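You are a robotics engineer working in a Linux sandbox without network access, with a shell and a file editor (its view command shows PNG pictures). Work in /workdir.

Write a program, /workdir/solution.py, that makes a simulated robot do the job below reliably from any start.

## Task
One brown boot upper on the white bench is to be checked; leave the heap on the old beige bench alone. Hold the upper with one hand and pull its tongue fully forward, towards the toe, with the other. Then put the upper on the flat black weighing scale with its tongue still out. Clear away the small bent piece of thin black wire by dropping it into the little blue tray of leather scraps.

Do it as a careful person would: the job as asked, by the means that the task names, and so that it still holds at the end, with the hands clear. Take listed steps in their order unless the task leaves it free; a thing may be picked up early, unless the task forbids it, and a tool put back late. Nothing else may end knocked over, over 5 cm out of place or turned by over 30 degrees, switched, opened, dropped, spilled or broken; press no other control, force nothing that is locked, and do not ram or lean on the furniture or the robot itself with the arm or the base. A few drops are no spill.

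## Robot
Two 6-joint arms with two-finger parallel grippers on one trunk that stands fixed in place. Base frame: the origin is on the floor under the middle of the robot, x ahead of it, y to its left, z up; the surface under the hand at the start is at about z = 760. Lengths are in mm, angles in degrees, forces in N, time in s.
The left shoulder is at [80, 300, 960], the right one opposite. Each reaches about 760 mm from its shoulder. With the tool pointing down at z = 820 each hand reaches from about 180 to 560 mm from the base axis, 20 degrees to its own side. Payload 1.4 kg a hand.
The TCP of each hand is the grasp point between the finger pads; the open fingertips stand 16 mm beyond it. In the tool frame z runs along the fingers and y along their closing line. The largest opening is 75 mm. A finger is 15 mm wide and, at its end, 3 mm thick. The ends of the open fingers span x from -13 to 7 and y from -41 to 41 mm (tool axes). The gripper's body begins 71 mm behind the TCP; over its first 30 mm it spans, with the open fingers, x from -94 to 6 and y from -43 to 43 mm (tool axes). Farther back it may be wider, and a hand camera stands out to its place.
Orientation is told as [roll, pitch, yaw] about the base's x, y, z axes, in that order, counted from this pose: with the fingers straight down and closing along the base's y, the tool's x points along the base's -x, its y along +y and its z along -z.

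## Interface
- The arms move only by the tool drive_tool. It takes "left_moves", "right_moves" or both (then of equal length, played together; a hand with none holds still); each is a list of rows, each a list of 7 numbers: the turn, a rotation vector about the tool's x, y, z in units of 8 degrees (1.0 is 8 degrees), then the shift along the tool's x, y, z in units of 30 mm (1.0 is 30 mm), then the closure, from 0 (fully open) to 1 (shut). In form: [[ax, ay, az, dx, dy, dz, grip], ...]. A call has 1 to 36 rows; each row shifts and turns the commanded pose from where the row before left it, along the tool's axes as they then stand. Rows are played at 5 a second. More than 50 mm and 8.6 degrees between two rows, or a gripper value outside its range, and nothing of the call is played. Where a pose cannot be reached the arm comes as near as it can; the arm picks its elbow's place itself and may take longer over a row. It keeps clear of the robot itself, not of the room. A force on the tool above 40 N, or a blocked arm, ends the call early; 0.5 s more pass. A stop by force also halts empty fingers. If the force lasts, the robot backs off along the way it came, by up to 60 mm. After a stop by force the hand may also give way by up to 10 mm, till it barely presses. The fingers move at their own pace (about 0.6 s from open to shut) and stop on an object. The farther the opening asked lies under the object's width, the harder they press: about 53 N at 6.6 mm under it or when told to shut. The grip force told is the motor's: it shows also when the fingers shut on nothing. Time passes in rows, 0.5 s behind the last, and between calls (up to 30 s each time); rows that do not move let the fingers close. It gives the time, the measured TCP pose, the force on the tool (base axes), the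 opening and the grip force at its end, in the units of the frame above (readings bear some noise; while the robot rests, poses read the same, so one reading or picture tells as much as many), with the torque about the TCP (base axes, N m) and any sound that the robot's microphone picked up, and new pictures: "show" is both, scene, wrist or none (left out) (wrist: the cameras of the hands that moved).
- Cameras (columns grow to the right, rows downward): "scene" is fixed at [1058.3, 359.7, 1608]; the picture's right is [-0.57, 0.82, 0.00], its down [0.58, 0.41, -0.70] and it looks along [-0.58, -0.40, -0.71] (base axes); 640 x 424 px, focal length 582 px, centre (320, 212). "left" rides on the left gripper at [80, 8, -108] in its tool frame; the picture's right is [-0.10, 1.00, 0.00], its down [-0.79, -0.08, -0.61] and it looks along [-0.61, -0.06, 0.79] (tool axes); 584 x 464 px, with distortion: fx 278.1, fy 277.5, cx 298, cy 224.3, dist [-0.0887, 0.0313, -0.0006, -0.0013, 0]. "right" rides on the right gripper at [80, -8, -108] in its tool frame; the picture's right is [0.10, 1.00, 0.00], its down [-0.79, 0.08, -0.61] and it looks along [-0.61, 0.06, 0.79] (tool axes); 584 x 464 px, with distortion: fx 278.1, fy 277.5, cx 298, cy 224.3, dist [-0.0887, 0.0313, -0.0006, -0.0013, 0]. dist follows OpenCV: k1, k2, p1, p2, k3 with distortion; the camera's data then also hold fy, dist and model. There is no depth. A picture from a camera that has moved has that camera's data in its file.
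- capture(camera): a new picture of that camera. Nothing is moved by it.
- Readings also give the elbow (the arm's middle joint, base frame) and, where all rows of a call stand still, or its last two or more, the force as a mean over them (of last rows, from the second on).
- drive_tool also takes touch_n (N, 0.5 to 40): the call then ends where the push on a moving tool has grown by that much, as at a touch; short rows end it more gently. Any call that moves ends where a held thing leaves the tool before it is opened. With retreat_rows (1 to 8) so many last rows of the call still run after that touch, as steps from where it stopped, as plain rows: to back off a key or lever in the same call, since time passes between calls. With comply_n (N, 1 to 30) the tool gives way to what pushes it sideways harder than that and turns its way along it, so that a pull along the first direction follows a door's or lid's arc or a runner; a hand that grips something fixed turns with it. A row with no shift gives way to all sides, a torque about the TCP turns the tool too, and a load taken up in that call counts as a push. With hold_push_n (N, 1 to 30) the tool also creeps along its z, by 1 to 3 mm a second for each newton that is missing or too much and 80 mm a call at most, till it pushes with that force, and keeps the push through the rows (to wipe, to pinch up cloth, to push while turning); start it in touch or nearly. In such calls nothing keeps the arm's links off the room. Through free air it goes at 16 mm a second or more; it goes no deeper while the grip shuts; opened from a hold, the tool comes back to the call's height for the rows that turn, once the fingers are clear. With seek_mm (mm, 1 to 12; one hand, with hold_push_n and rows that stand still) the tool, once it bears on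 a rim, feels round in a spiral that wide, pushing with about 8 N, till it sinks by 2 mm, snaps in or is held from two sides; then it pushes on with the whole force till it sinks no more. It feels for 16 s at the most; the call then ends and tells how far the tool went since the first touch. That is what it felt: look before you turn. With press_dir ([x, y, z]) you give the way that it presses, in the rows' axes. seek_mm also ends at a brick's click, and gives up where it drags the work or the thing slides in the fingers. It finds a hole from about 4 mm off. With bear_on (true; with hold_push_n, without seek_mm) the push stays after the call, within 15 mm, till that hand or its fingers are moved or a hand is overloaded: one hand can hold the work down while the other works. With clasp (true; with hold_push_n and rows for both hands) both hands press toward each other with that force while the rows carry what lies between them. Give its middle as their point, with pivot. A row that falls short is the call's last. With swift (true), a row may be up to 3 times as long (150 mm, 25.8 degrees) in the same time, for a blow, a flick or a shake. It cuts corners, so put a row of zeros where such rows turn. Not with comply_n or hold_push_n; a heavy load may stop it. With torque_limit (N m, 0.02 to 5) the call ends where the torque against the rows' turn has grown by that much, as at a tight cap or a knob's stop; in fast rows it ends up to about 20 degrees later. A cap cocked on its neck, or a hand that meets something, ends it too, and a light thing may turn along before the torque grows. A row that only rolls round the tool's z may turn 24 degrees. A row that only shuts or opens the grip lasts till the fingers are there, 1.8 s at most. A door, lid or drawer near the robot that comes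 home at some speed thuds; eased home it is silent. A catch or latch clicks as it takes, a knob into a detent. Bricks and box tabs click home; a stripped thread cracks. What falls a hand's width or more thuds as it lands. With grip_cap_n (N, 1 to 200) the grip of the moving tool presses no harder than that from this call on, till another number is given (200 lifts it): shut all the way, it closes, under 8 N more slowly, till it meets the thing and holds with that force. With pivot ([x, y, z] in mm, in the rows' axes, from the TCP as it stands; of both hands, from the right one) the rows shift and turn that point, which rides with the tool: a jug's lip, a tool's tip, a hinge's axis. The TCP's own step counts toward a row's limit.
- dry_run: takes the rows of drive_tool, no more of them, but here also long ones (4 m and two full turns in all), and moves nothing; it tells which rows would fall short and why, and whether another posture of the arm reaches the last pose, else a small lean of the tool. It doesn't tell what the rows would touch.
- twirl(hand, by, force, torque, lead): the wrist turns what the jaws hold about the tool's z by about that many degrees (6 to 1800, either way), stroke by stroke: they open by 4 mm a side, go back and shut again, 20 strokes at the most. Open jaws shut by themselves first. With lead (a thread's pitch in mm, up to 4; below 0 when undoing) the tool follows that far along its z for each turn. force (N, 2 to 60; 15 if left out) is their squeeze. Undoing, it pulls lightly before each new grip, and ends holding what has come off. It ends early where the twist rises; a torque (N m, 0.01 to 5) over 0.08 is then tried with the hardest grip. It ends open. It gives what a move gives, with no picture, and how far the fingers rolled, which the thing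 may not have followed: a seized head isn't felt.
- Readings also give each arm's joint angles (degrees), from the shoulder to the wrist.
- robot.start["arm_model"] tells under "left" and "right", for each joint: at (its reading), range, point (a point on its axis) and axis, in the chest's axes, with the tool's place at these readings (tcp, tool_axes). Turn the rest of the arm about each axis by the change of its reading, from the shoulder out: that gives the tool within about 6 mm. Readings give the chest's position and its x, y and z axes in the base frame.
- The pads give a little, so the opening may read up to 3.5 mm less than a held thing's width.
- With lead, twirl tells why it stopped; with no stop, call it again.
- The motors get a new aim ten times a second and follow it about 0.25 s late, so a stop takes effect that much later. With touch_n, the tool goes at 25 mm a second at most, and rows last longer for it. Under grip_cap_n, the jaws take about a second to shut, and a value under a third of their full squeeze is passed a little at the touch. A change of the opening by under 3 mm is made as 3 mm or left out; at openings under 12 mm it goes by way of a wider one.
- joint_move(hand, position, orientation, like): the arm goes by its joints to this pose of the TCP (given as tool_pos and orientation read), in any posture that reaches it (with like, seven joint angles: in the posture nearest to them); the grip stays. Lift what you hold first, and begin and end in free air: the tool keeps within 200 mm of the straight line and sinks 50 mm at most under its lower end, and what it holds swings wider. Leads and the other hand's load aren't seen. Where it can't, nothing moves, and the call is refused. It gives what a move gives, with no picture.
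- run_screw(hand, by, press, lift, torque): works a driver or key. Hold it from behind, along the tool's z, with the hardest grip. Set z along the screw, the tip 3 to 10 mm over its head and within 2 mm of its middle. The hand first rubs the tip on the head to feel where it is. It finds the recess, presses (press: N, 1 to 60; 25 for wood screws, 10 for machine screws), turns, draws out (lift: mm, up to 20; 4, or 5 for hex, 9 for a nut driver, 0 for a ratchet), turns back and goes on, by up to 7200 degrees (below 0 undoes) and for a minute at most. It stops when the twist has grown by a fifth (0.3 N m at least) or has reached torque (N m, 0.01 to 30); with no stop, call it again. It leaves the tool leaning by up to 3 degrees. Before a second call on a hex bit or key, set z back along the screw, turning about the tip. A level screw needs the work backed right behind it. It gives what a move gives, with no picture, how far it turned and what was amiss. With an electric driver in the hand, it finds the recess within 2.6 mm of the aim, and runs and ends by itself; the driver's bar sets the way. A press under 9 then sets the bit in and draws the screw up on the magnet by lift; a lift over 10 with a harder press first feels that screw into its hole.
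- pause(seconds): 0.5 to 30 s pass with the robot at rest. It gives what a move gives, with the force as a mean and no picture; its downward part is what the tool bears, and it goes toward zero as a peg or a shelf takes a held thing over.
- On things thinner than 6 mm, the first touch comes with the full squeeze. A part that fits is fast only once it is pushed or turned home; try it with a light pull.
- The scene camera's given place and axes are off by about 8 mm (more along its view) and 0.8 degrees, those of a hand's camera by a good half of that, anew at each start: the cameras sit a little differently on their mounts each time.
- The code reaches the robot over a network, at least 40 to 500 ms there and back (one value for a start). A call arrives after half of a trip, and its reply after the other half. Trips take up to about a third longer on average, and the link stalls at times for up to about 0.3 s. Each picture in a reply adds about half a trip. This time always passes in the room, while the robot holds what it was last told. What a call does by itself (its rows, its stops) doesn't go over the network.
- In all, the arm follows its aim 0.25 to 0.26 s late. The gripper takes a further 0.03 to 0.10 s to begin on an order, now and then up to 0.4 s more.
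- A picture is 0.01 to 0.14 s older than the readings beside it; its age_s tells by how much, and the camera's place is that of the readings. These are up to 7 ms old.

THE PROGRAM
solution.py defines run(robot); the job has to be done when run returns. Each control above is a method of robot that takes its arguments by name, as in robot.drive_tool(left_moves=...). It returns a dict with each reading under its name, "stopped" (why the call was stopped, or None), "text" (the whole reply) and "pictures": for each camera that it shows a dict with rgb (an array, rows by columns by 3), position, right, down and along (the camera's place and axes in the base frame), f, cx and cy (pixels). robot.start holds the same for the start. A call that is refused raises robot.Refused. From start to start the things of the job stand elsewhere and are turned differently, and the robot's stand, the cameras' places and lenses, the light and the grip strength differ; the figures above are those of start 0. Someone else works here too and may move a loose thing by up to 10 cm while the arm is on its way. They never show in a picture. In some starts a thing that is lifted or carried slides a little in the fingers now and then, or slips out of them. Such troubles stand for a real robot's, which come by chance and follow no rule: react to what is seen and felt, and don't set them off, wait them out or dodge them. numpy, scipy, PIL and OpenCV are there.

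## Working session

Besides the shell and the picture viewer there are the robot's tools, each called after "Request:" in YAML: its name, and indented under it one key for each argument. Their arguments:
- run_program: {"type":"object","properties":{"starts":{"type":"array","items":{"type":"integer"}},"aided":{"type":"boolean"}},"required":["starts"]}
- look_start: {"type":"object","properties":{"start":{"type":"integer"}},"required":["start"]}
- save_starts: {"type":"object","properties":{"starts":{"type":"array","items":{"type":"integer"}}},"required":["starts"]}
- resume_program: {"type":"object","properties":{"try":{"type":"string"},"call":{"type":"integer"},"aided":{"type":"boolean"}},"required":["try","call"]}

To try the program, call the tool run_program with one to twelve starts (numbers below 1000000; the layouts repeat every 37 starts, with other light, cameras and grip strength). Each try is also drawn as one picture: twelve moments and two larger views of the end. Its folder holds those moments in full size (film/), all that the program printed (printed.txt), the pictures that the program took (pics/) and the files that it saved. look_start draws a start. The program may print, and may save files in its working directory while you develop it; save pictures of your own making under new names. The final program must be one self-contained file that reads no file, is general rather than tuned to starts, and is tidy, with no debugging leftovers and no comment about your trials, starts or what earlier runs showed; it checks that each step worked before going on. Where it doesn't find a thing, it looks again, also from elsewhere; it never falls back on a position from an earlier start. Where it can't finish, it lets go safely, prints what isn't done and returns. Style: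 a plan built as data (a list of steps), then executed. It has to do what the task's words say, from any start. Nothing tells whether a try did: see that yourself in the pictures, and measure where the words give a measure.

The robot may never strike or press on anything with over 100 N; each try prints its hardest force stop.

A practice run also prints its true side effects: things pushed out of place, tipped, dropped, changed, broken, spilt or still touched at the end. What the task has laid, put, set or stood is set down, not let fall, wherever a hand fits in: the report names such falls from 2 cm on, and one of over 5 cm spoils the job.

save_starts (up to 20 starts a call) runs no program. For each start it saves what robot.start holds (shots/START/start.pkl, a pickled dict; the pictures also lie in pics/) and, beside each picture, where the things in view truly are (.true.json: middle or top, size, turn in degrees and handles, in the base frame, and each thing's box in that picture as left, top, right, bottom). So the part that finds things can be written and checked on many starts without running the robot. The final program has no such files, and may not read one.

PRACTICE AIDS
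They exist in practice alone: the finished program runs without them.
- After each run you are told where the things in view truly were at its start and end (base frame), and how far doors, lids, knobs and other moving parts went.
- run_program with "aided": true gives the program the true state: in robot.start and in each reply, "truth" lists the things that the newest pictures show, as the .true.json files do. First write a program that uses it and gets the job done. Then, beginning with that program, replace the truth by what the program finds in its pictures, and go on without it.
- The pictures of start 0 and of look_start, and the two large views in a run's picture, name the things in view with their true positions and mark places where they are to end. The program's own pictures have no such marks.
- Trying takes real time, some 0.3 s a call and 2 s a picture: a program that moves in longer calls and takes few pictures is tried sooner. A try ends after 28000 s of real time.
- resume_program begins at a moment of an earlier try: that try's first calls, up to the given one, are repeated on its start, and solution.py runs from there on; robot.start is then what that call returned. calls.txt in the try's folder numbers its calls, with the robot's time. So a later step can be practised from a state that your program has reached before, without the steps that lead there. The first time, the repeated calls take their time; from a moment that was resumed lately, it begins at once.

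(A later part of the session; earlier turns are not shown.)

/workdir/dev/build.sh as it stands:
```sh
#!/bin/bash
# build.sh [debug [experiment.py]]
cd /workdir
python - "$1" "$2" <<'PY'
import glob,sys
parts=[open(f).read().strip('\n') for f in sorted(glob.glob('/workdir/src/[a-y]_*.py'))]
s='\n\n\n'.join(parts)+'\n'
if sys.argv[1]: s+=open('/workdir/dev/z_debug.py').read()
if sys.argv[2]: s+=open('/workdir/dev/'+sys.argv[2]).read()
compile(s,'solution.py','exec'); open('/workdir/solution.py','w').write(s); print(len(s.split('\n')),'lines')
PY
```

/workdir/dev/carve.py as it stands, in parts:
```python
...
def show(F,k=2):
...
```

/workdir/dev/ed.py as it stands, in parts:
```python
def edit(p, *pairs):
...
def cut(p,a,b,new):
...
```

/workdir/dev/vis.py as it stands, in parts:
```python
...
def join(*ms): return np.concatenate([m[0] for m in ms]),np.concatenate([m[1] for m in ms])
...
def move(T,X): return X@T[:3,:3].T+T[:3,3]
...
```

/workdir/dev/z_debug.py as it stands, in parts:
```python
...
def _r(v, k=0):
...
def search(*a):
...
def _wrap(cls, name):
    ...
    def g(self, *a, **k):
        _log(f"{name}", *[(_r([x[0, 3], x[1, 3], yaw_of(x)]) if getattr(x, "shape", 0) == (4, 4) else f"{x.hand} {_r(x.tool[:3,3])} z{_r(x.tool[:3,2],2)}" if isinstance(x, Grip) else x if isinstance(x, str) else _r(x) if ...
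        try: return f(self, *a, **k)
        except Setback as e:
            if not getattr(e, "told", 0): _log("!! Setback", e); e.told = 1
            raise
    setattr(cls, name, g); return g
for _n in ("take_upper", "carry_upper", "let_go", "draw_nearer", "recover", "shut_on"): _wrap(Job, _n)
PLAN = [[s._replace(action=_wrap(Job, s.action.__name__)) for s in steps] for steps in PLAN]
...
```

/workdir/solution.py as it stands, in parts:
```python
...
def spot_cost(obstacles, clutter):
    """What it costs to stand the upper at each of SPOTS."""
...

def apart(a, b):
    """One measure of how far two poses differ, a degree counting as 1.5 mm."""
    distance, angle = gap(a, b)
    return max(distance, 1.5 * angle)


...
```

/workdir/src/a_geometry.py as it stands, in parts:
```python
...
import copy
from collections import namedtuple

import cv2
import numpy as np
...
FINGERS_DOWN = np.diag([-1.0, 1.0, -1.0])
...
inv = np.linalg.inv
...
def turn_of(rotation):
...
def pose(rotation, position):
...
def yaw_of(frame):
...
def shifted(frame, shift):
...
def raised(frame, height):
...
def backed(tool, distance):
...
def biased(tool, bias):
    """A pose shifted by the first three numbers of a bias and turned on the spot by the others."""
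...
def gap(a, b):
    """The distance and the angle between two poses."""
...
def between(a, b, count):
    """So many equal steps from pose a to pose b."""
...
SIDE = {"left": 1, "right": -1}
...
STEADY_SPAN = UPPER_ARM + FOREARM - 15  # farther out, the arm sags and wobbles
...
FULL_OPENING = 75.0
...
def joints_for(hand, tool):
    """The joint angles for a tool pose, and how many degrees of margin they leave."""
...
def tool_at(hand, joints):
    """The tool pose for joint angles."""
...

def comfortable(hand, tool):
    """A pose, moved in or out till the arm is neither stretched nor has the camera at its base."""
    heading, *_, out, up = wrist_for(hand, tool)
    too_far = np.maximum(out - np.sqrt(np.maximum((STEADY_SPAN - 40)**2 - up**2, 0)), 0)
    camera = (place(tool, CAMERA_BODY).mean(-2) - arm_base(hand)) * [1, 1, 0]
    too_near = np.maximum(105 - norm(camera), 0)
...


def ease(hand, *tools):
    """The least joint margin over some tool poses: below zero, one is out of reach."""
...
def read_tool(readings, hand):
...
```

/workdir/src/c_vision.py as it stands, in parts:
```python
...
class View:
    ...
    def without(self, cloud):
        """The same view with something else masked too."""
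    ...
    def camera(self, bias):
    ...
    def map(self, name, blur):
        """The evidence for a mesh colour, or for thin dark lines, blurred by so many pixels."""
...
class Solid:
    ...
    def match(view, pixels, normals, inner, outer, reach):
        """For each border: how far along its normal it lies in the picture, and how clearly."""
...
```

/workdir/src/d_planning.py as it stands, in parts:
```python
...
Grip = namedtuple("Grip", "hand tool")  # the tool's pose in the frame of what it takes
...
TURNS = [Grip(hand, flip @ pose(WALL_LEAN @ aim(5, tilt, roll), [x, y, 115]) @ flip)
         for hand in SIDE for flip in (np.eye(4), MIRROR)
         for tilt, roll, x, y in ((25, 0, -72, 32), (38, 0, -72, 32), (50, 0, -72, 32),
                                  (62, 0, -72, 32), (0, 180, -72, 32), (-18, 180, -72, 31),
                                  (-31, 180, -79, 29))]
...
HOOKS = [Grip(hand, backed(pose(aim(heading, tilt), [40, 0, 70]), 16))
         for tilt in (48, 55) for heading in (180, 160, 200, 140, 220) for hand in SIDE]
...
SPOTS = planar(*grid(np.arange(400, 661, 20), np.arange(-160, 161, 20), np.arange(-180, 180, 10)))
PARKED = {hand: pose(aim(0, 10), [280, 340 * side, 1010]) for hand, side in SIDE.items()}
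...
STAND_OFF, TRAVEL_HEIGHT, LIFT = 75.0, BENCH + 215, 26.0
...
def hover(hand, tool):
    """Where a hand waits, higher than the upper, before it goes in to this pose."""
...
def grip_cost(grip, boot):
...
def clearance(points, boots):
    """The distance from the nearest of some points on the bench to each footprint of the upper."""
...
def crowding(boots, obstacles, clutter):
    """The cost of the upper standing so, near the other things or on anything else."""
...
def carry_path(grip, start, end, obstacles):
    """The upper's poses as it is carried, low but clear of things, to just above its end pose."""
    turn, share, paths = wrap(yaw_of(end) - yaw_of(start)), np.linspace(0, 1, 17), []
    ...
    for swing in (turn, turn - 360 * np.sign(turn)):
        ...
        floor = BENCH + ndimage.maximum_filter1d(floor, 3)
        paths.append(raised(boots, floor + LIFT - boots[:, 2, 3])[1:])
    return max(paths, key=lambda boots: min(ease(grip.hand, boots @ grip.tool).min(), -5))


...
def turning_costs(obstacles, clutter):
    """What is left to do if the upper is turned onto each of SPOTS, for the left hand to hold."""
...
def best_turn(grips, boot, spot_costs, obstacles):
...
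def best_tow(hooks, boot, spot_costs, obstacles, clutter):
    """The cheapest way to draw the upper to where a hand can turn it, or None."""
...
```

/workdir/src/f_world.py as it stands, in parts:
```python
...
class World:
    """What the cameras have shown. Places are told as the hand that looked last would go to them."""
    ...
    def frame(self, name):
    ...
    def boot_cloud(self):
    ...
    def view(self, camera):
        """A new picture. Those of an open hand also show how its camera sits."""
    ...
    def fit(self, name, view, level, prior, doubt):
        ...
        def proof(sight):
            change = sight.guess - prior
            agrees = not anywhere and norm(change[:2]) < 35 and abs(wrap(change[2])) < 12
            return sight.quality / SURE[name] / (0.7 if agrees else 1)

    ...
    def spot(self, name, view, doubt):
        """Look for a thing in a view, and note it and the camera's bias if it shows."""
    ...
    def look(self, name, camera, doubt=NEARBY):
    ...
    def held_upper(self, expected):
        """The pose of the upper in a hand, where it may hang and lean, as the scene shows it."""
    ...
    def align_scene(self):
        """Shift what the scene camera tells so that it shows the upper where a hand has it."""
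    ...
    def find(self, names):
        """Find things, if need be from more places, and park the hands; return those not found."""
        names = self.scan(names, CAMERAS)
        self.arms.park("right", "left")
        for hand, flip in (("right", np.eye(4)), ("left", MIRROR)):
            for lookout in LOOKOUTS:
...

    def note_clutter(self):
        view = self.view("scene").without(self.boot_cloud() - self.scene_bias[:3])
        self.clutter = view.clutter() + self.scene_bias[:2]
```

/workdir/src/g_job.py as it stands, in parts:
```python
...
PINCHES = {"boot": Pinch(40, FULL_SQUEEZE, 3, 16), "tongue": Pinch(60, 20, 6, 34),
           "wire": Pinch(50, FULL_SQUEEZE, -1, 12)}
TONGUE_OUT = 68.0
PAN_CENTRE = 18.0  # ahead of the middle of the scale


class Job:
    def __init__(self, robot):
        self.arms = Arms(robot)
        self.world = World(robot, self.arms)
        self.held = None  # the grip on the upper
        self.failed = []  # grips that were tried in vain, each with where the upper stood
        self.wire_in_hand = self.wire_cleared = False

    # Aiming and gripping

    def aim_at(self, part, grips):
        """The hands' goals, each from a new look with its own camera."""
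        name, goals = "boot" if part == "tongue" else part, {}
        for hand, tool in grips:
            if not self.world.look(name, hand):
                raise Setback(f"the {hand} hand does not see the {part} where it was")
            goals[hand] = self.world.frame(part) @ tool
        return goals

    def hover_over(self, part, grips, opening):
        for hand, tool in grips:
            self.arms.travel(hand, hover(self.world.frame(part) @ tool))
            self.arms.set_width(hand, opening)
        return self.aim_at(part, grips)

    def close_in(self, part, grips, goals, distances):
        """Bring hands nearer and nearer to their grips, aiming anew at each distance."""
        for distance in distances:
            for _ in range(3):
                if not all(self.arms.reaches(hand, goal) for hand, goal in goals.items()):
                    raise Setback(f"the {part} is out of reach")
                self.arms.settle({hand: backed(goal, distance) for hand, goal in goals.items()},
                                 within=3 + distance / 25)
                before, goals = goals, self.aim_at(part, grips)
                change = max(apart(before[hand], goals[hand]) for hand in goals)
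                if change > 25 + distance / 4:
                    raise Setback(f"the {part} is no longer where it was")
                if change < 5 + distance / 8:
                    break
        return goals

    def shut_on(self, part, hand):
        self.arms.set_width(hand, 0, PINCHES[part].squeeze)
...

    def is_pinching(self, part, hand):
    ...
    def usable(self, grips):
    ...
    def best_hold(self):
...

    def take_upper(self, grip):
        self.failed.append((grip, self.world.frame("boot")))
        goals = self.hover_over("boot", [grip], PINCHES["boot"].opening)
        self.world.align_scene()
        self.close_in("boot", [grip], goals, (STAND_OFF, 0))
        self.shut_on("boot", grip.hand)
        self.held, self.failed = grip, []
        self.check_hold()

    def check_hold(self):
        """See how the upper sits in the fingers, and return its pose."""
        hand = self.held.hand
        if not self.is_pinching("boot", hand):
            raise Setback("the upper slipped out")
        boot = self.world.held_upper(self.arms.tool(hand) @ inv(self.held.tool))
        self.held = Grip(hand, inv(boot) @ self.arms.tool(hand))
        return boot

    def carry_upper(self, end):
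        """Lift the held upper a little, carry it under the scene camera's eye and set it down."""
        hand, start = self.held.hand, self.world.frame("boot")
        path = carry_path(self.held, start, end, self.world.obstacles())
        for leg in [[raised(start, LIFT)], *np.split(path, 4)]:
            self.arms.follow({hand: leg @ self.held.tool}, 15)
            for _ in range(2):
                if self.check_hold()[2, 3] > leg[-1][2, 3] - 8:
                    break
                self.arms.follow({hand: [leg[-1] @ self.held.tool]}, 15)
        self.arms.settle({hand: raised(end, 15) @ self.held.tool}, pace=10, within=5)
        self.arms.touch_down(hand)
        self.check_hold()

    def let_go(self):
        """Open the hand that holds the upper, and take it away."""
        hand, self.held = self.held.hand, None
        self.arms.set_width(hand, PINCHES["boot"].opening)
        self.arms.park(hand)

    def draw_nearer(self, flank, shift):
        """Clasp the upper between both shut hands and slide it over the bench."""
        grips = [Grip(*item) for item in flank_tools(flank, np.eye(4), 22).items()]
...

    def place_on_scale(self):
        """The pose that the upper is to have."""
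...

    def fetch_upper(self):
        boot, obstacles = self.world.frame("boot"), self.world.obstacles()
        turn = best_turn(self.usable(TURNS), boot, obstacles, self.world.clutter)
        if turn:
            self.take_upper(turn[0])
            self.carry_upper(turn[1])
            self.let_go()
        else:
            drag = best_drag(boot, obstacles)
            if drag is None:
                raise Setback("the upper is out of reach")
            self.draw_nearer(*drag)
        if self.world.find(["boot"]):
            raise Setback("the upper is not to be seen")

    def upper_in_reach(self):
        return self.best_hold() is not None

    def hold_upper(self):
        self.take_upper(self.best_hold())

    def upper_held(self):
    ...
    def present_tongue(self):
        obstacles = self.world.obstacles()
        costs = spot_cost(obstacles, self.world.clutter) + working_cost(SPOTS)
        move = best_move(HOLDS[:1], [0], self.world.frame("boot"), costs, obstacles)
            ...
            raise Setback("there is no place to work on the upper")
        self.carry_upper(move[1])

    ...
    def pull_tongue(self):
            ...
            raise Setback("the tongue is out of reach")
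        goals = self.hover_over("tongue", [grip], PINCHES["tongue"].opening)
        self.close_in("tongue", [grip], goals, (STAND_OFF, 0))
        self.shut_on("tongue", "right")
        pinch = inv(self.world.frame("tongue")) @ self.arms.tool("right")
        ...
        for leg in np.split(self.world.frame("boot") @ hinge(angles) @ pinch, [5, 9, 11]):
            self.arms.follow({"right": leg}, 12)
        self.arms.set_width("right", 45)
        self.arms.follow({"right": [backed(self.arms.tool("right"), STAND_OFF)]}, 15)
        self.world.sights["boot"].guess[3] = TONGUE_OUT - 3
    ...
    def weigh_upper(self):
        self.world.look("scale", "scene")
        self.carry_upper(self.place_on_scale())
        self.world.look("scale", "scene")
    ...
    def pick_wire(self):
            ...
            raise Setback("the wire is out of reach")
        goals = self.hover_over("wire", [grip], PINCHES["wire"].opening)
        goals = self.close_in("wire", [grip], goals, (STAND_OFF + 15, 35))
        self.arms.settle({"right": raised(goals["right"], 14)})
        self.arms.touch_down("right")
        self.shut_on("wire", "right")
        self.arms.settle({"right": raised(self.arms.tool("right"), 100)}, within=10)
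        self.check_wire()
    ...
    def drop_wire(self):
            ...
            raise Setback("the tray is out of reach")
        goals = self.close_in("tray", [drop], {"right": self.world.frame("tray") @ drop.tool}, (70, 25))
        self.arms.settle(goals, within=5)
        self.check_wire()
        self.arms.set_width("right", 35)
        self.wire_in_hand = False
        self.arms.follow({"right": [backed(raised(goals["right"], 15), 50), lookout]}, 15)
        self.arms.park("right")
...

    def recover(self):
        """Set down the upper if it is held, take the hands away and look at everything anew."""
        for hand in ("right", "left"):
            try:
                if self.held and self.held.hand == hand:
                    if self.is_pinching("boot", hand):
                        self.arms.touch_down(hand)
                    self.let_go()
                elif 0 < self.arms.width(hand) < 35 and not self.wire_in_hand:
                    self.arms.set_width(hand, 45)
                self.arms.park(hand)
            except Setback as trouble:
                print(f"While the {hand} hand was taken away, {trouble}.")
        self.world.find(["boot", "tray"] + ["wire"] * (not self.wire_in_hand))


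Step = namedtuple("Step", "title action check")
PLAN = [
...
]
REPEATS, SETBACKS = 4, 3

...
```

```bash
cd /workdir/dev; cat > ../src/e_moving.py <<'E'
# ----------------------------------------------------------------------------------------------
# Moving
# ----------------------------------------------------------------------------------------------

ROWS_A_CALL, ROW_SHIFT, ROW_TURN = 36, 30.0, 8.0
FULL_SQUEEZE = 200


class Setback(Exception):
    """Something went otherwise than planned: the job lets go, looks again and goes on."""


def apart(a, b):
    """One measure of how far two poses differ, a degree counting as 1.5 mm."""
    distance, angle = gap(a, b)
    return max(distance, 1.5 * angle)


class Arms:
    """Both arms. Their poses are the readings, corrected by the bias that their cameras show."""

    def __init__(self, robot):
        self.robot, self.readings = robot, robot.start
        self.bias = {hand: np.zeros(6) for hand in SIDE}
        self.closure = {hand: 0.0 for hand in SIDE}

    def tool(self, hand):
        return biased(read_tool(self.readings, hand), self.bias[hand])

    def as_read(self, hand, tool):
        return biased(tool, -self.bias[hand])

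    def width(self, hand):
        return self.readings[hand + "_width"]

    def call(self, control, **arguments):
        try:
            self.readings = control(**arguments)
        except self.robot.Refused as refusal:
            raise Setback(f"a move was refused ({refusal})") from refusal
        if self.readings["stopped"]:
            raise Setback(f"a move was stopped ({self.readings['stopped']})")

    def play(self, hand, rows, **options):
        """Play rows of six numbers, with the fingers as they were last set."""
        rows = [[*map(float, row), self.closure[hand]] for row in rows]
        for first in range(0, len(rows), ROWS_A_CALL):
            moves = {hand + "_moves": rows[first:first + ROWS_A_CALL]}
            self.call(self.robot.drive_tool, **moves, **options)

    def follow(self, hand, tools, pace):
        """Lead a hand through some poses, at so many mm a row."""
        poses = [read_tool(self.readings, hand)]
        for tool in self.as_read(hand, np.array(tools)):
            distance, angle = gap(poses[-1], tool)
            poses.extend(between(poses[-1], tool, 1 + int(max(distance, 5 * angle) / pace)))
        steps = inv(poses[:-1]) @ np.array(poses[1:])
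        self.play(hand, np.c_[turn_of(steps[:, :3, :3]) / ROW_TURN, steps[:, :3, 3] / ROW_SHIFT])

    def settle(self, hand, goal, pace=15, within=3):
        """Go straight to a pose, and make up for what the soft joints leave undone."""
        for attempt in range(5):
            self.follow(hand, [goal], pace)
            miss = apart(self.tool(hand), goal)
            if miss < within or (attempt > 0 and miss > 25):
                break
        if miss > within + 10:
            raise Setback(f"the {hand} hand did not get to its place")

    def travel(self, hand, goal):
        """Go by the joints, in a low arch, from one high pose to another."""
        ends = self.as_read(hand, np.array([self.tool(hand), goal]))
        ends[1] = comfortable(hand, ends[1])
        if apart(*ends) < 15:
            return
        first, last = joints_for(hand, ends)[0]
        share = np.linspace(0, 1, 9)[1:]
        arch = min(40, gap(*ends)[0] / 5) * np.sin(np.pi * share)
        path = raised(tool_at(hand, first + share[:, None] * (last - first)), arch)
        path = biased(comfortable(hand, path), self.bias[hand])
        self.follow(hand, path, 35)
        self.settle(hand, path[-1], within=8)

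    def set_width(self, hand, width, squeeze=FULL_SQUEEZE):
        self.closure[hand] = 1 - width / FULL_OPENING
        self.play(hand, np.zeros((3, 6)), grip_cap_n=squeeze)

    def touch_down(self, hand):
        """Sink till the hand, or what it holds, bears lightly on what is below."""
        down = -self.tool(hand)[2, :3]
        for _ in range(4):
            height = self.tool(hand)[2, 3]
            self.play(hand, np.zeros((8, 6)), hold_push_n=3, press_dir=down.tolist())
            if height - self.tool(hand)[2, 3] < 12:
                return
        raise Setback(f"the {hand} hand felt nothing below it")

    def withdraw(self, hand):
        """Back out along the fingers, then rise above everything."""
        for _ in range(2):
            tool = self.tool(hand)
            if tool[2, 3] < TRAVEL_HEIGHT - 25:
                halfway = comfortable(hand, backed(tool, STAND_OFF), slack=0)
                self.follow(hand, [halfway, hover(hand, tool)], 15)

    def park(self, hand):
        self.withdraw(hand)
        try:
            self.travel(hand, PARKED[hand])
        except Setback:
            self.follow(hand, [raised(self.tool(hand), 50)], 15)
            joints = np.insert(joints_for(hand, PARKED[hand])[0], 2, 0)
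            angles = Rotation.from_matrix(PARKED[hand][:3, :3] @ FINGERS_DOWN).as_euler("xyz", True)
            self.call(self.robot.joint_move, hand=hand, position=PARKED[hand][:3, 3].tolist(),
                      orientation=angles.tolist(), like=joints.tolist())
E
python - <<'E'
from ed import *
edit('src/a_geometry.py',('def comfortable(hand, tool):','def comfortable(hand, tool, slack=40):'),('(STEADY_SPAN - 40)','(STEADY_SPAN - slack)'))
edit('src/f_world.py',('''        self.arms.park("right", "left")
''','''        for hand in ("right", "left"):
            self.arms.park(hand)
'''),('(0.7 if agrees else 1)','(1 if anywhere else 0.7 if agrees else 1.2)'),
('agrees = not anywhere and norm','agrees = norm'))
cut('src/f_world.py','    def note_clutter(',None,'''    def note_clutter(self):
        spots = self.view("scene").without(self.boot_cloud() - self.scene_bias[:3]).clutter()
        spots += self.scene_bias[:2]
        self.clutter = spots[[clearance(spot[None], self.frame("boot")) > 25 for spot in spots]]
''')
cut('src/g_job.py','class Job:','    def shut_on(','''class Job:
    def __init__(self, robot):
        self.arms = Arms(robot)
        self.world = World(robot, self.arms)
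        self.held = None  # the grip on the upper
        self.failed = []  # grips that were tried in vain, each with where the upper stood
        self.fetches = 0
        self.wire_in_hand = self.wire_cleared = False

    # Aiming and gripping

    def aim_at(self, part, grip):
        """The hand's goal, from a new look with its own camera."""
        if not self.world.look("boot" if part == "tongue" else part, grip.hand):
            raise Setback(f"the {grip.hand} hand does not see the {part} where it was")
        return self.world.frame(part) @ grip.tool

    def hover_over(self, part, grip, opening):
        self.arms.travel(grip.hand, hover(grip.hand, self.world.frame(part) @ grip.tool))
        self.arms.set_width(grip.hand, opening)
        self.aim_at(part, grip)
        if part == "boot":
            self.world.align_scene()

    def close_in(self, part, grip, distances, margin=0):
        """Bring a hand nearer and nearer to its grip, aiming anew each time; return its goal."""
        goal = self.world.frame(part) @ grip.tool
        for distance in distances:
            for _ in range(3):
                if ease(grip.hand, self.arms.as_read(grip.hand, goal)) < margin:
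                    raise Setback(f"the {part} is out of reach")
                self.arms.settle(grip.hand, backed(goal, distance), within=3 + distance / 25)
                before, goal = goal, self.aim_at(part, grip)
                if apart(before, goal) > 25 + distance / 4:
                    raise Setback(f"the {part} is no longer where it was")
                if apart(before, goal) < 5 + distance / 8:
                    break
        return goal

''')
cut('src/g_job.py','    def take_upper(','    def place_on_scale(','''    def take_upper(self, grip):
        self.failed.append((grip, self.world.frame("boot")))
        self.hover_over("boot", grip, PINCHES["boot"].opening)
        self.close_in("boot", grip, (STAND_OFF, 0))
        self.shut_on("boot", grip.hand)
        self.held, self.failed = grip, []
        self.check_hold()

    def check_hold(self):
        """See how the upper sits in the fingers, and return its pose."""
        hand = self.held.hand
        if not self.is_pinching("boot", hand):
            raise Setback("the upper slipped out")
        boot = self.world.held_upper(self.arms.tool(hand) @ inv(self.held.tool))
        self.held = Grip(hand, inv(boot) @ self.arms.tool(hand))
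        return boot

    def carry_upper(self, path):
        """Lift the held upper a little, carry it under the scene camera's eye and set it down."""
        hand = self.held.hand
        for leg in [[raised(self.world.frame("boot"), LIFT)], *np.split(path[:-1], 4)]:
            self.arms.follow(hand, leg @ self.held.tool, 15)
            for _ in range(2):
                if self.check_hold()[2, 3] > leg[-1][2, 3] - 8:
                    break
                self.arms.follow(hand, [leg[-1] @ self.held.tool], 15)
        self.arms.settle(hand, raised(path[-1], 15) @ self.held.tool, pace=10, within=5)
        self.arms.touch_down(hand)
        self.check_hold()

    def let_go(self):
        """Open the hand that holds the upper, and take it away."""
        hand, self.held = self.held.hand, None
        self.arms.set_width(hand, PINCHES["boot"].opening)
        self.arms.park(hand)

    def tow_upper(self, hook, path):
        """Rest shut fingertips in the upper's throat and slide it over the bench."""
        self.failed.append((hook, self.world.frame("boot")))
        self.hover_over("boot", hook, 0)
        goal = self.close_in("boot", hook, (STAND_OFF, 20))
        boot = self.world.frame("boot")
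        if apart(boot, path[0]) > 40:
            raise Setback("the upper is no longer where it was")
        self.arms.settle(hook.hand, raised(goal, 5))
        self.arms.touch_down(hook.hand)
        # The soft arm has to be led below and ahead of the throat, and eased back at the end.
        path = shifted(path, (boot - path[0])[:3, 3])
        pulling = path @ shifted(hook.tool, [15 + TOW_LEAD, 0, -10 - TOW_PRESS])
        pulling[0] = boot @ shifted(hook.tool, [20, 0, -10 - TOW_PRESS])
        away = path[-1] @ shifted(hook.tool, np.array([[12, 0, -10], [10, 0, 40]]))
        self.arms.follow(hook.hand, [*pulling, *away], 10)
        self.arms.park(hook.hand)

''')
edit('src/g_job.py',('TONGUE_OUT = 68.0\n','TONGUE_OUT = 68.0\nTOW_LEAD, TOW_PRESS = 35.0, 30.0\n'))
cut('src/g_job.py','    def fetch_upper(','    def hold_upper(','''    def fetch_upper(self):
        boot, clutter, obstacles = self.world.frame("boot"), self.world.clutter, self.world.obstacles()
        spot_costs = turning_costs(obstacles, clutter)
        turn = best_turn(self.usable(TURNS), boot, spot_costs, obstacles)
        tow = best_tow(self.usable(HOOKS), boot, spot_costs, obstacles, clutter)
        self.fetches += 1
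        if tow and not (turn and turn.cost < tow.cost):
            self.tow_upper(tow.grip, tow.path)
        elif turn:
            self.take_upper(turn.grip)
            self.carry_upper(carry_path(self.held, self.world.frame("boot"), turn.path[-1], obstacles))
            self.let_go()
        if self.world.find(["boot"]):
            raise Setback("the upper is not to be seen")

    def upper_in_reach(self):
        """A strained hold will do only where fetching has not led to a better one."""
        hold = self.best_hold()
        return bool(hold) and grip_cost(hold, self.world.frame("boot")) < 1.2 + self.fetches

''')
edit('src/g_job.py',('costs = spot_cost(obstacles, self.world.clutter) +','costs = crowding(SPOTS, obstacles, self.world.clutter) +'),('self.carry_upper(move[1])','self.carry_upper(move.path)'),
('''        goals = self.hover_over("tongue", [grip], PINCHES["tongue"].opening)
        self.close_in("tongue", [grip], goals, (STAND_OFF, 0))
''','''        self.hover_over("tongue", grip, PINCHES["tongue"].opening)
        self.close_in("tongue", grip, (STAND_OFF, 0))
'''),('self.arms.follow({"right": leg}, 12)','self.arms.follow("right", leg, 12)'),
('self.arms.follow({"right": [backed(self.arms.tool("right"), STAND_OFF)]}, 15)','self.arms.follow("right", [backed(self.arms.tool("right"), STAND_OFF)], 15)'),
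('self.carry_upper(self.place_on_scale())','''self.carry_upper(carry_path(self.held, self.world.frame("boot"), self.place_on_scale(),
                                    self.world.obstacles()))'''),
('''        goals = self.hover_over("wire", [grip], PINCHES["wire"].opening)
        goals = self.close_in("wire", [grip], goals, (STAND_OFF + 15, 35))
        self.arms.settle({"right": raised(goals["right"], 14)})
''','''        self.hover_over("wire", grip, PINCHES["wire"].opening)
        self.arms.settle("right", raised(self.close_in("wire", grip, (STAND_OFF + 15, 35)), 14))
'''),('self.arms.settle({"right": raised(self.arms.tool("right"), 100)}, within=10)','self.arms.settle("right", raised(self.arms.tool("right"), 100), within=10)'),
('''        goals = self.close_in("tray", [drop], {"right": self.world.frame("tray") @ drop.tool}, (70, 25))
        self.arms.settle(goals, within=5)
''','''        goal = self.close_in("tray", drop, (70, 25), margin=-7)
        self.arms.settle("right", goal, within=5)
'''),('self.arms.follow({"right": [backed(raised(goals["right"], 15), 50), lookout]}, 15)','self.arms.follow("right", [backed(raised(goal, 15), 50), lookout], 15)'))
cut('src/g_job.py','    def recover(','Step = ','''    def recover(self):
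        """Set down the upper if it is held, take the hands away and look at everything anew."""
        for hand in ("right", "left"):
            with tolerating(f"taking the {hand} hand away"):
                if self.held and self.held.hand == hand:
                    if self.is_pinching("boot", hand):
                        with tolerating("setting the upper down"):
                            self.arms.touch_down(hand)
                    self.let_go()
                elif 0 < self.arms.width(hand) < 35 and not self.wire_in_hand:
                    self.arms.set_width(hand, 45)
                self.arms.park(hand)
        with tolerating("looking round"):
            self.world.find(["boot", "tray"] + ["wire"] * (not self.wire_in_hand))


''')
edit('src/g_job.py',('REPEATS, SETBACKS = 4, 3','REPEATS, SETBACKS = 4, 8'))
edit('src/e_moving.py',('def apart(','''@contextmanager
def tolerating(activity):
    try:
        yield
    except Setback as trouble:
        print(f"Setback in {activity}: {trouble}.")


def apart('''))
edit('src/a_geometry.py',('from collections import namedtuple\n','from collections import namedtuple\nfrom contextlib import contextmanager\n'))
edit('src/d_planning.py',('''to just above its end pose."""''','''to its end pose."""'''),
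('paths.append(raised(boots, floor + LIFT - boots[:, 2, 3])[1:])','paths.append(np.r_[raised(boots, floor + LIFT - boots[:, 2, 3])[1:], [end]])'))
edit('dev/z_debug.py',('"draw_nearer"','"tow_upper"'),('if getattr(x, "shape", 0) == (4, 4) else','if getattr(x, "shape", 0) == (4, 4) else _r([x[-1, 0, 3], x[-1, 1, 3], yaw_of(x[-1]), x[:, 2, 3].max() - 760]) if getattr(x, "ndim", 0) == 3 else'))
E
cat > sm.py <<'E'
# sm.py RUN : one summary per start from the debug logs
import sys,glob,re,json,os
for d in sorted(glob.glob(f'/workdir/runs/{sys.argv[1]}_*'),key=lambda d:int(d.split('start')[1])):
    L=open(d+'/log.txt').read().split('\n')
    steps=[l.split()[0] for l in L if re.match(r'(tow_upper|take_upper|present_tongue|pull_tongue|weigh_upper|pick_wire|drop_wire|recover)',l)]
    t=[l for l in L if l.startswith('   c')]
    print(os.path.basename(d),t[-1].split()[1],' '.join(s.split('_')[0] for s in steps),'|',open(d+'/printed.txt').read().strip().replace('\n',' ')[:600])
    for l in t:
        if re.search(r'stopped|thud|click|crack|left the',l): print('     ',l[:220])
E
./build.sh debug
```

```text
1594 lines
```

Request:
run_program:
  starts: [3,12,33,34]
  aided: true

```text
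start 3: the program ran to its end; ended at 294 s after 196 calls; force stops 0; side effects: none; picture: runs/022_start3/film.png
truly, at the start (base frame, mm): boot upper middle [724.0, -94.0, 827.0], turned -175.0 degrees; boot tongue middle [721.0, -93.0, 869.0], turned to -0.0 degrees (shut 0.0, open 75.0); kitchen scale pan top [584.0, 160.0, 778.0], turned -90.0 degrees; bent wire tie middle [631.0, -216.0, 774.0], turned 141.0 degrees; scrap tray middle [782.0, -279.0, 777.0], turned 49.0 degrees; count key middle [610.0, 315.0, 816.0], slid to -0.0 (shut 0.0, open 6.0); zero key middle [610.0, 283.0, 816.0], slid to -0.0 (shut 0.0, open 6.0); kitchen scale tare button middle [480.0, 105.0, 779.0], slid to -0.0 (shut 0.0, open 2.0); kitchen scale middle [566.0, 160.0, 769.0], turned -90.0 degrees; strip of arrow stickers middle [313.0, -295.0, 764.0], its own corners [[298.0, -206.0, 760.0], [282.0, -380.0, 760.0], [325.0, -384.0, 771.0], [341.0, -210.0, 771.0]], 89% lying open
truly, at the end (base frame, mm): boot upper middle [535.0, 108.0, 846.0], turned -20.0 degrees; boot tongue middle [607.0, 80.0, 889.0], turned to 75.0 degrees (shut 0.0, open 75.0); bent wire tie middle [785.0, -274.0, 777.0], turned 152.0 degrees; scrap tray middle [782.0, -279.0, 777.0], turned 49.0 degrees; strip of arrow stickers middle [313.0, -295.0, 764.0], its own corners [[298.0, -206.0, 760.0], [282.0, -380.0, 760.0], [325.0, -384.0, 771.0], [341.0, -210.0, 771.0]], 89% lying open; long white string middle [419.0, -436.0, 761.0]; count key middle [610.0, 315.0, 816.0], slid to -0.0 (shut 0.0, open 6.0); zero key middle [610.0, 283.0, 816.0], slid to -0.0 (shut 0.0, open 6.0); mobile phone middle [394.0, -641.0, 765.0], turned -88.0 degrees; kitchen scale middle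 [566.0, 160.0, 769.0], turned -90.0 degrees
truly, parts that move: boot tongue turns from 0 (shut) to 75 (open) degrees: -0 at the start, -0 to 75 on the way, 75 at the end; count key slides from 0 (shut) to 6 (open) mm: -0 at the start, -0 to -0 on the way, -0 at the end; zero key slides from 0 (shut) to 6 (open) mm: -0 at the start, -0 to -0 on the way, -0 at the end; kitchen scale tare button slides from 0 (shut) to 2 (open) mm: -0 at the start, -0 to 1.6 on the way, -0 at the end
All steps are done and checked.

start 12: the program ran to its end; ended at 347 s after 221 calls; force stops 0; side effects: none; picture: runs/022_start12/film.png
truly, at the start (base frame, mm): boot upper middle [494.0, 14.0, 827.0], turned 5.0 degrees; boot tongue middle [497.0, 13.0, 869.0], turned to -0.0 degrees (shut 0.0, open 75.0); kitchen scale pan top [418.0, 246.0, 778.0], turned -90.0 degrees; bent wire tie middle [410.0, -160.0, 774.0], turned -58.0 degrees; scrap tray middle [551.0, -189.0, 777.0], turned -175.0 degrees; kitchen scale tare button middle [314.0, 191.0, 779.0], slid to -0.0 (shut 0.0, open 2.0); strip of arrow stickers middle [263.0, -245.0, 764.0], its own corners [[248.0, -156.0, 760.0], [232.0, -330.0, 760.0], [275.0, -334.0, 771.0], [291.0, -160.0, 771.0]], 89% lying open; kitchen scale middle [400.0, 246.0, 769.0], turned -90.0 degrees; long white string middle [369.0, -386.0, 761.0]; leather offcut middle [541.0, -178.0, 765.0], turned -174.0 degrees; leather offcut middle [546.0, -154.0, 765.0], turned -175.0 degrees; leather offcut middle [551.0, -201.0, 765.0], turned 176.0 degrees; leather offcut middle [546.0, -226.0, 765.0], turned -167.0 degrees; zero key middle [560.0, 333.0, 816.0], slid to -0.0 (shut 0.0, open 6.0)
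truly, at the end (base frame, mm): boot upper middle [424.0, 239.0, 845.0], turned -20.0 degrees; boot tongue middle [495.0, 212.0, 889.0], turned to 75.0 degrees (shut 0.0, open 75.0); kitchen scale pan top [418.0, 246.0, 778.0], turned -90.0 degrees; bent wire tie middle [549.0, -187.0, 777.0], turned 20.0 degrees; scrap tray middle [551.0, -189.0, 777.0], turned -175.0 degrees; strip of arrow stickers middle [263.0, -245.0, 764.0], its own corners [[248.0, -156.0, 760.0], [232.0, -330.0, 760.0], [275.0, -334.0, 771.0], [291.0, -160.0, 771.0]], 89% lying open; long white string middle [369.0, -386.0, 761.0]; kitchen scale tare button middle [314.0, 191.0, 779.0], slid to -0.0 (shut 0.0, open 2.0); kitchen scale middle [400.0, 246.0, 769.0], turned -90.0 degrees; zero key middle [560.0, 333.0, 816.0], slid to -0.0 (shut 0.0, open 6.0); count key middle [560.0, 365.0, 816.0], slid to -0.0 (shut 0.0, open 6.0); mobile phone middle [344.0, -590.0, 765.0], turned -88.0 degrees; leather offcut middle [546.0, -226.0, 765.0], turned -167.0 degrees; leather offcut middle [551.0, -202.0, 765.0], turned 176.0 degrees; leather offcut middle [541.0, -178.0, 765.0], turned -174.0 degrees; leather offcut middle [546.0, -154.0, 765.0], turned -175.0 degrees
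truly, parts that move: boot tongue turns from 0 (shut) to 75 (open) degrees: -0 at the start, -0 to 75 on the way, 75 at the end; kitchen scale tare button slides from 0 (shut) to 2 (open) mm: -0 at the start, -0 to -0 on the way, -0 at the end; zero key slides from 0 (shut) to 6 (open) mm: -0 at the start, -0 to -0 on the way, -0 at the end; count key slides from 0 (shut) to 6 (open) mm: -0 at the start, -0 to -0 on the way, -0 at the end
Setback in 'stand it where the right hand reaches the tongue': a move was stopped (stopped in row 1 (left hand): the held thing left the tool; the commanded pose is now the measured one).
Setback in 'hold the upper': the left hand did not get to its place.
Setback in 'hold the upper': the left hand did not get to its place.
Setback in 'pull the tongue fully forward': the right hand does not see the tongue where it was.
Setback in 'hold the upper': the left hand did not get to its place.
Setback in 'hold the upper': the left hand did not get to its place.
All steps are done and checked.

start 33: the program ran to its end; ended at 302 s after 179 calls; force stops 0; side effects: none; picture: runs/022_start33/film.png
truly, at the start (base frame, mm): boot upper middle [599.0, -33.0, 827.0], turned 165.0 degrees; boot tongue middle [597.0, -31.0, 869.0], turned to -0.0 degrees (shut 0.0, open 75.0); kitchen scale pan top [542.0, 210.0, 778.0], turned -90.0 degrees; bent wire tie middle [409.0, -184.0, 774.0], turned -85.0 degrees; scrap tray middle [681.0, -237.0, 777.0], turned 127.0 degrees; strip of arrow stickers middle [313.0, -245.0, 764.0], its own corners [[298.0, -156.0, 760.0], [282.0, -330.0, 760.0], [325.0, -334.0, 771.0], [341.0, -160.0, 771.0]], 89% lying open; kitchen scale tare button middle [438.0, 155.0, 779.0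], slid to -0.0 (shut 0.0, open 2.0); kitchen scale middle [524.0, 210.0, 769.0], turned -90.0 degrees; long white string middle [419.0, -386.0, 761.0]
truly, at the end (base frame, mm): boot upper middle [558.0, 207.0, 845.0], turned -23.0 degrees; boot tongue middle [628.0, 176.0, 889.0], turned to 75.0 degrees (shut 0.0, open 75.0); kitchen scale pan top [542.0, 210.0, 778.0], turned -90.0 degrees; bent wire tie middle [705.0, -249.0, 776.0], turned 167.0 degrees; scrap tray middle [681.0, -237.0, 777.0], turned 127.0 degrees; strip of arrow stickers middle [313.0, -245.0, 764.0], its own corners [[298.0, -156.0, 760.0], [282.0, -330.0, 760.0], [325.0, -334.0, 771.0], [341.0, -160.0, 771.0]], 89% lying open; long white string middle [419.0, -386.0, 761.0]; kitchen scale tare button middle [438.0, 155.0, 779.0], slid to -0.0 (shut 0.0, open 2.0); mobile phone middle [394.0, -591.0, 765.0], turned -88.0 degrees; kitchen scale middle [524.0, 210.0, 769.0], turned -90.0 degrees; zero key middle [610.0, 333.0, 816.0], slid to -0.0 (shut 0.0, open 6.0); count key middle [610.0, 365.0, 816.0], slid to -0.0 (shut 0.0, open 6.0); leather offcut middle [646.0, -252.0, 765.0], turned 135.0 degrees; boot upper middle [409.0, -777.0, 915.0], turned -50.0 degrees
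truly, parts that move: boot tongue turns from 0 (shut) to 75 (open) degrees: -0 at the start, -0 to 75 on the way, 75 at the end; kitchen scale tare button slides from 0 (shut) to 2 (open) mm: -0 at the start, -0 to -0 on the way, -0 at the end; zero key slides from 0 (shut) to 6 (open) mm: -0 at the start, -0 to -0 on the way, -0 at the end; count key slides from 0 (shut) to 6 (open) mm: -0 at the start, -0 to -0 on the way, -0 at the end
Setback in 'pull the tongue fully forward': the right hand does not see the tongue where it was.
All steps are done and checked.

start 34: the program ran to its end; ended at 470 s after 307 calls; force stops 0; side effects: none; picture: runs/022_start34/film.png
truly, at the start (base frame, mm): boot upper middle [568.0, -9.0, 827.0], turned 178.0 degrees; boot tongue middle [566.0, -8.0, 869.0], turned to -0.0 degrees (shut 0.0, open 75.0); kitchen scale pan top [474.0, 210.0, 778.0], turned -90.0 degrees; bent wire tie middle [349.0, -177.0, 774.0], turned -83.0 degrees; scrap tray middle [498.0, -156.0, 777.0], turned -84.0 degrees; strip of arrow stickers middle [263.0, -245.0, 764.0], its own corners [[248.0, -156.0, 760.0], [232.0, -330.0, 760.0], [275.0, -334.0, 771.0], [291.0, -160.0, 771.0]], 89% lying open; kitchen scale tare button middle [370.0, 155.0, 779.0], slid to -0.0 (shut 0.0, open 2.0); kitchen scale middle [456.0, 210.0, 769.0], turned -90.0 degrees; leather offcut middle [463.0, -161.0, 765.0], turned -85.0 degrees; leather offcut middle [487.0, -166.0, 765.0], turned -83.0 degrees; zero key middle [560.0, 333.0, 816.0], slid to -0.0 (shut 0.0, open 6.0); count key middle [560.0, 365.0, 816.0], slid to -0.0 (shut 0.0, open 6.0); leather offcut middle [510.0, -156.0, 765.0], turned -93.0 degrees; long white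 string middle [369.0, -386.0, 761.0]; leather offcut middle [535.0, -161.0, 765.0], turned -76.0 degrees
truly, at the end (base frame, mm): boot upper middle [488.0, 201.0, 845.0], turned -23.0 degrees; boot tongue middle [557.0, 170.0, 889.0], turned to 74.5 degrees (shut 0.0, open 75.0); kitchen scale pan top [473.0, 211.0, 778.0], turned -91.0 degrees; bent wire tie middle [514.0, -158.0, 777.0], turned -168.0 degrees; scrap tray middle [498.0, -156.0, 777.0], turned -84.0 degrees; strip of arrow stickers middle [263.0, -245.0, 764.0], its own corners [[248.0, -156.0, 760.0], [232.0, -330.0, 760.0], [275.0, -334.0, 771.0], [291.0, -160.0, 771.0]], 89% lying open; long white string middle [369.0, -386.0, 761.0]; kitchen scale tare button middle [368.0, 158.0, 779.0], slid to -0.0 (shut 0.0, open 2.0); kitchen scale middle [455.0, 212.0, 769.0], turned -91.0 degrees; zero key middle [560.0, 333.0, 816.0], slid to -0.0 (shut 0.0, open 6.0); count key middle [560.0, 365.0, 816.0], slid to -0.0 (shut 0.0, open 6.0); leather offcut middle [463.0, -161.0, 765.0], turned -85.0 degrees; mobile phone middle [344.0, -590.0, 765.0], turned -88.0 degrees; leather offcut middle [487.0, -166.0, 765.0], turned -83.0 degrees; leather offcut middle [510.0, -156.0, 765.0], turned -93.0 degrees; leather offcut middle [535.0, -161.0, 765.0], turned -76.0 degrees
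truly, parts that move: boot tongue turns from 0 (shut) to 75 (open) degrees: -0 at the start, -0 to 75 on the way, 74.5 at the end; kitchen scale tare button slides from 0 (shut) to 2 (open) mm: -0 at the start, -0 to -0 on the way, -0 at the end; zero key slides from 0 (shut) to 6 (open) mm: -0 at the start, -0 to -0 on the way, -0 at the end; count key slides from 0 (shut) to 6 (open) mm: -0 at the start, -0 to -0 on the way, -0 at the end
Setback in 'bring the upper within the left hand's reach': the boot is no longer where it was.
Setback in 'bring the upper within the left hand's reach': a move was stopped (stopped in row 9 (right hand): the held thing left the tool; the commanded pose is now the measured one).
Setback in 'put the upper on the scale': a move was stopped (stopped in row 5 (left hand): the held thing left the tool; the commanded pose is now the measured one).
All steps are done and checked.
```

```bash
cd /workdir/dev; python sm.py 022
```

```text
022_start3 t292 tow take take pull weigh weigh weigh pick drop | All steps are done and checked.
022_start12 t344 take present recover take recover take recover take pull recover take recover take recover take pull weigh pick drop | Setback in 'stand it where the right hand reaches the tongue': a move was stopped (stopped in row 1 (left hand): the held thing left the tool; the commanded pose is now the measured one). Setback in 'hold the upper': the left hand did not get to its place. Setback in 'hold the upper': the left hand did not get to its place. Setback in 'pull the tongue fully forward': the right hand does not see the tongue where it was. Setback in 'hold the upper': the left hand did not get to its place. Setback in 'hold the upper': the left hand did not get to its place. All steps are done and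 checked.
         c40 t55 n2 l[348 64 924][-41 -56 14] F[-2 1 2] w0.0 m22  stopped in row 1 (left hand): the held thing left the tool; the commanded pose is now the measured one 
022_start33 t298 tow take take pull recover take pull weigh pick drop | Setback in 'pull the tongue fully forward': the right hand does not see the tongue where it was. All steps are done and checked.
022_start34 t467 tow take take recover tow take take recover take take pull weigh recover take weigh pick drop | Setback in 'bring the upper within the left hand's reach': the boot is no longer where it was. Setback in 'bring the upper within the left hand's reach': a move was stopped (stopped in row 9 (right hand): the held thing left the tool; the commanded pose is now the measured one). Setback in 'put the upper on the scale': a move was stopped (stopped in row 5 (left hand): the held thing left the tool; the commanded pose is now the measured one). All steps are done and checked.
         c152 t225 n16 r[435 -27 918][-4 -19 10] F[-1 0 -2] w0.0 m9  stopped in row 9 (right hand): the held thing left the tool; the commanded pose is now the measured one 
         c234 t365 n7 l[378 83 964][14 -59 -38] F[-0 -0 0] w0.0 m38  stopped in row 5 (left hand): the held thing left the tool; the commanded pose is now the measured one 
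```

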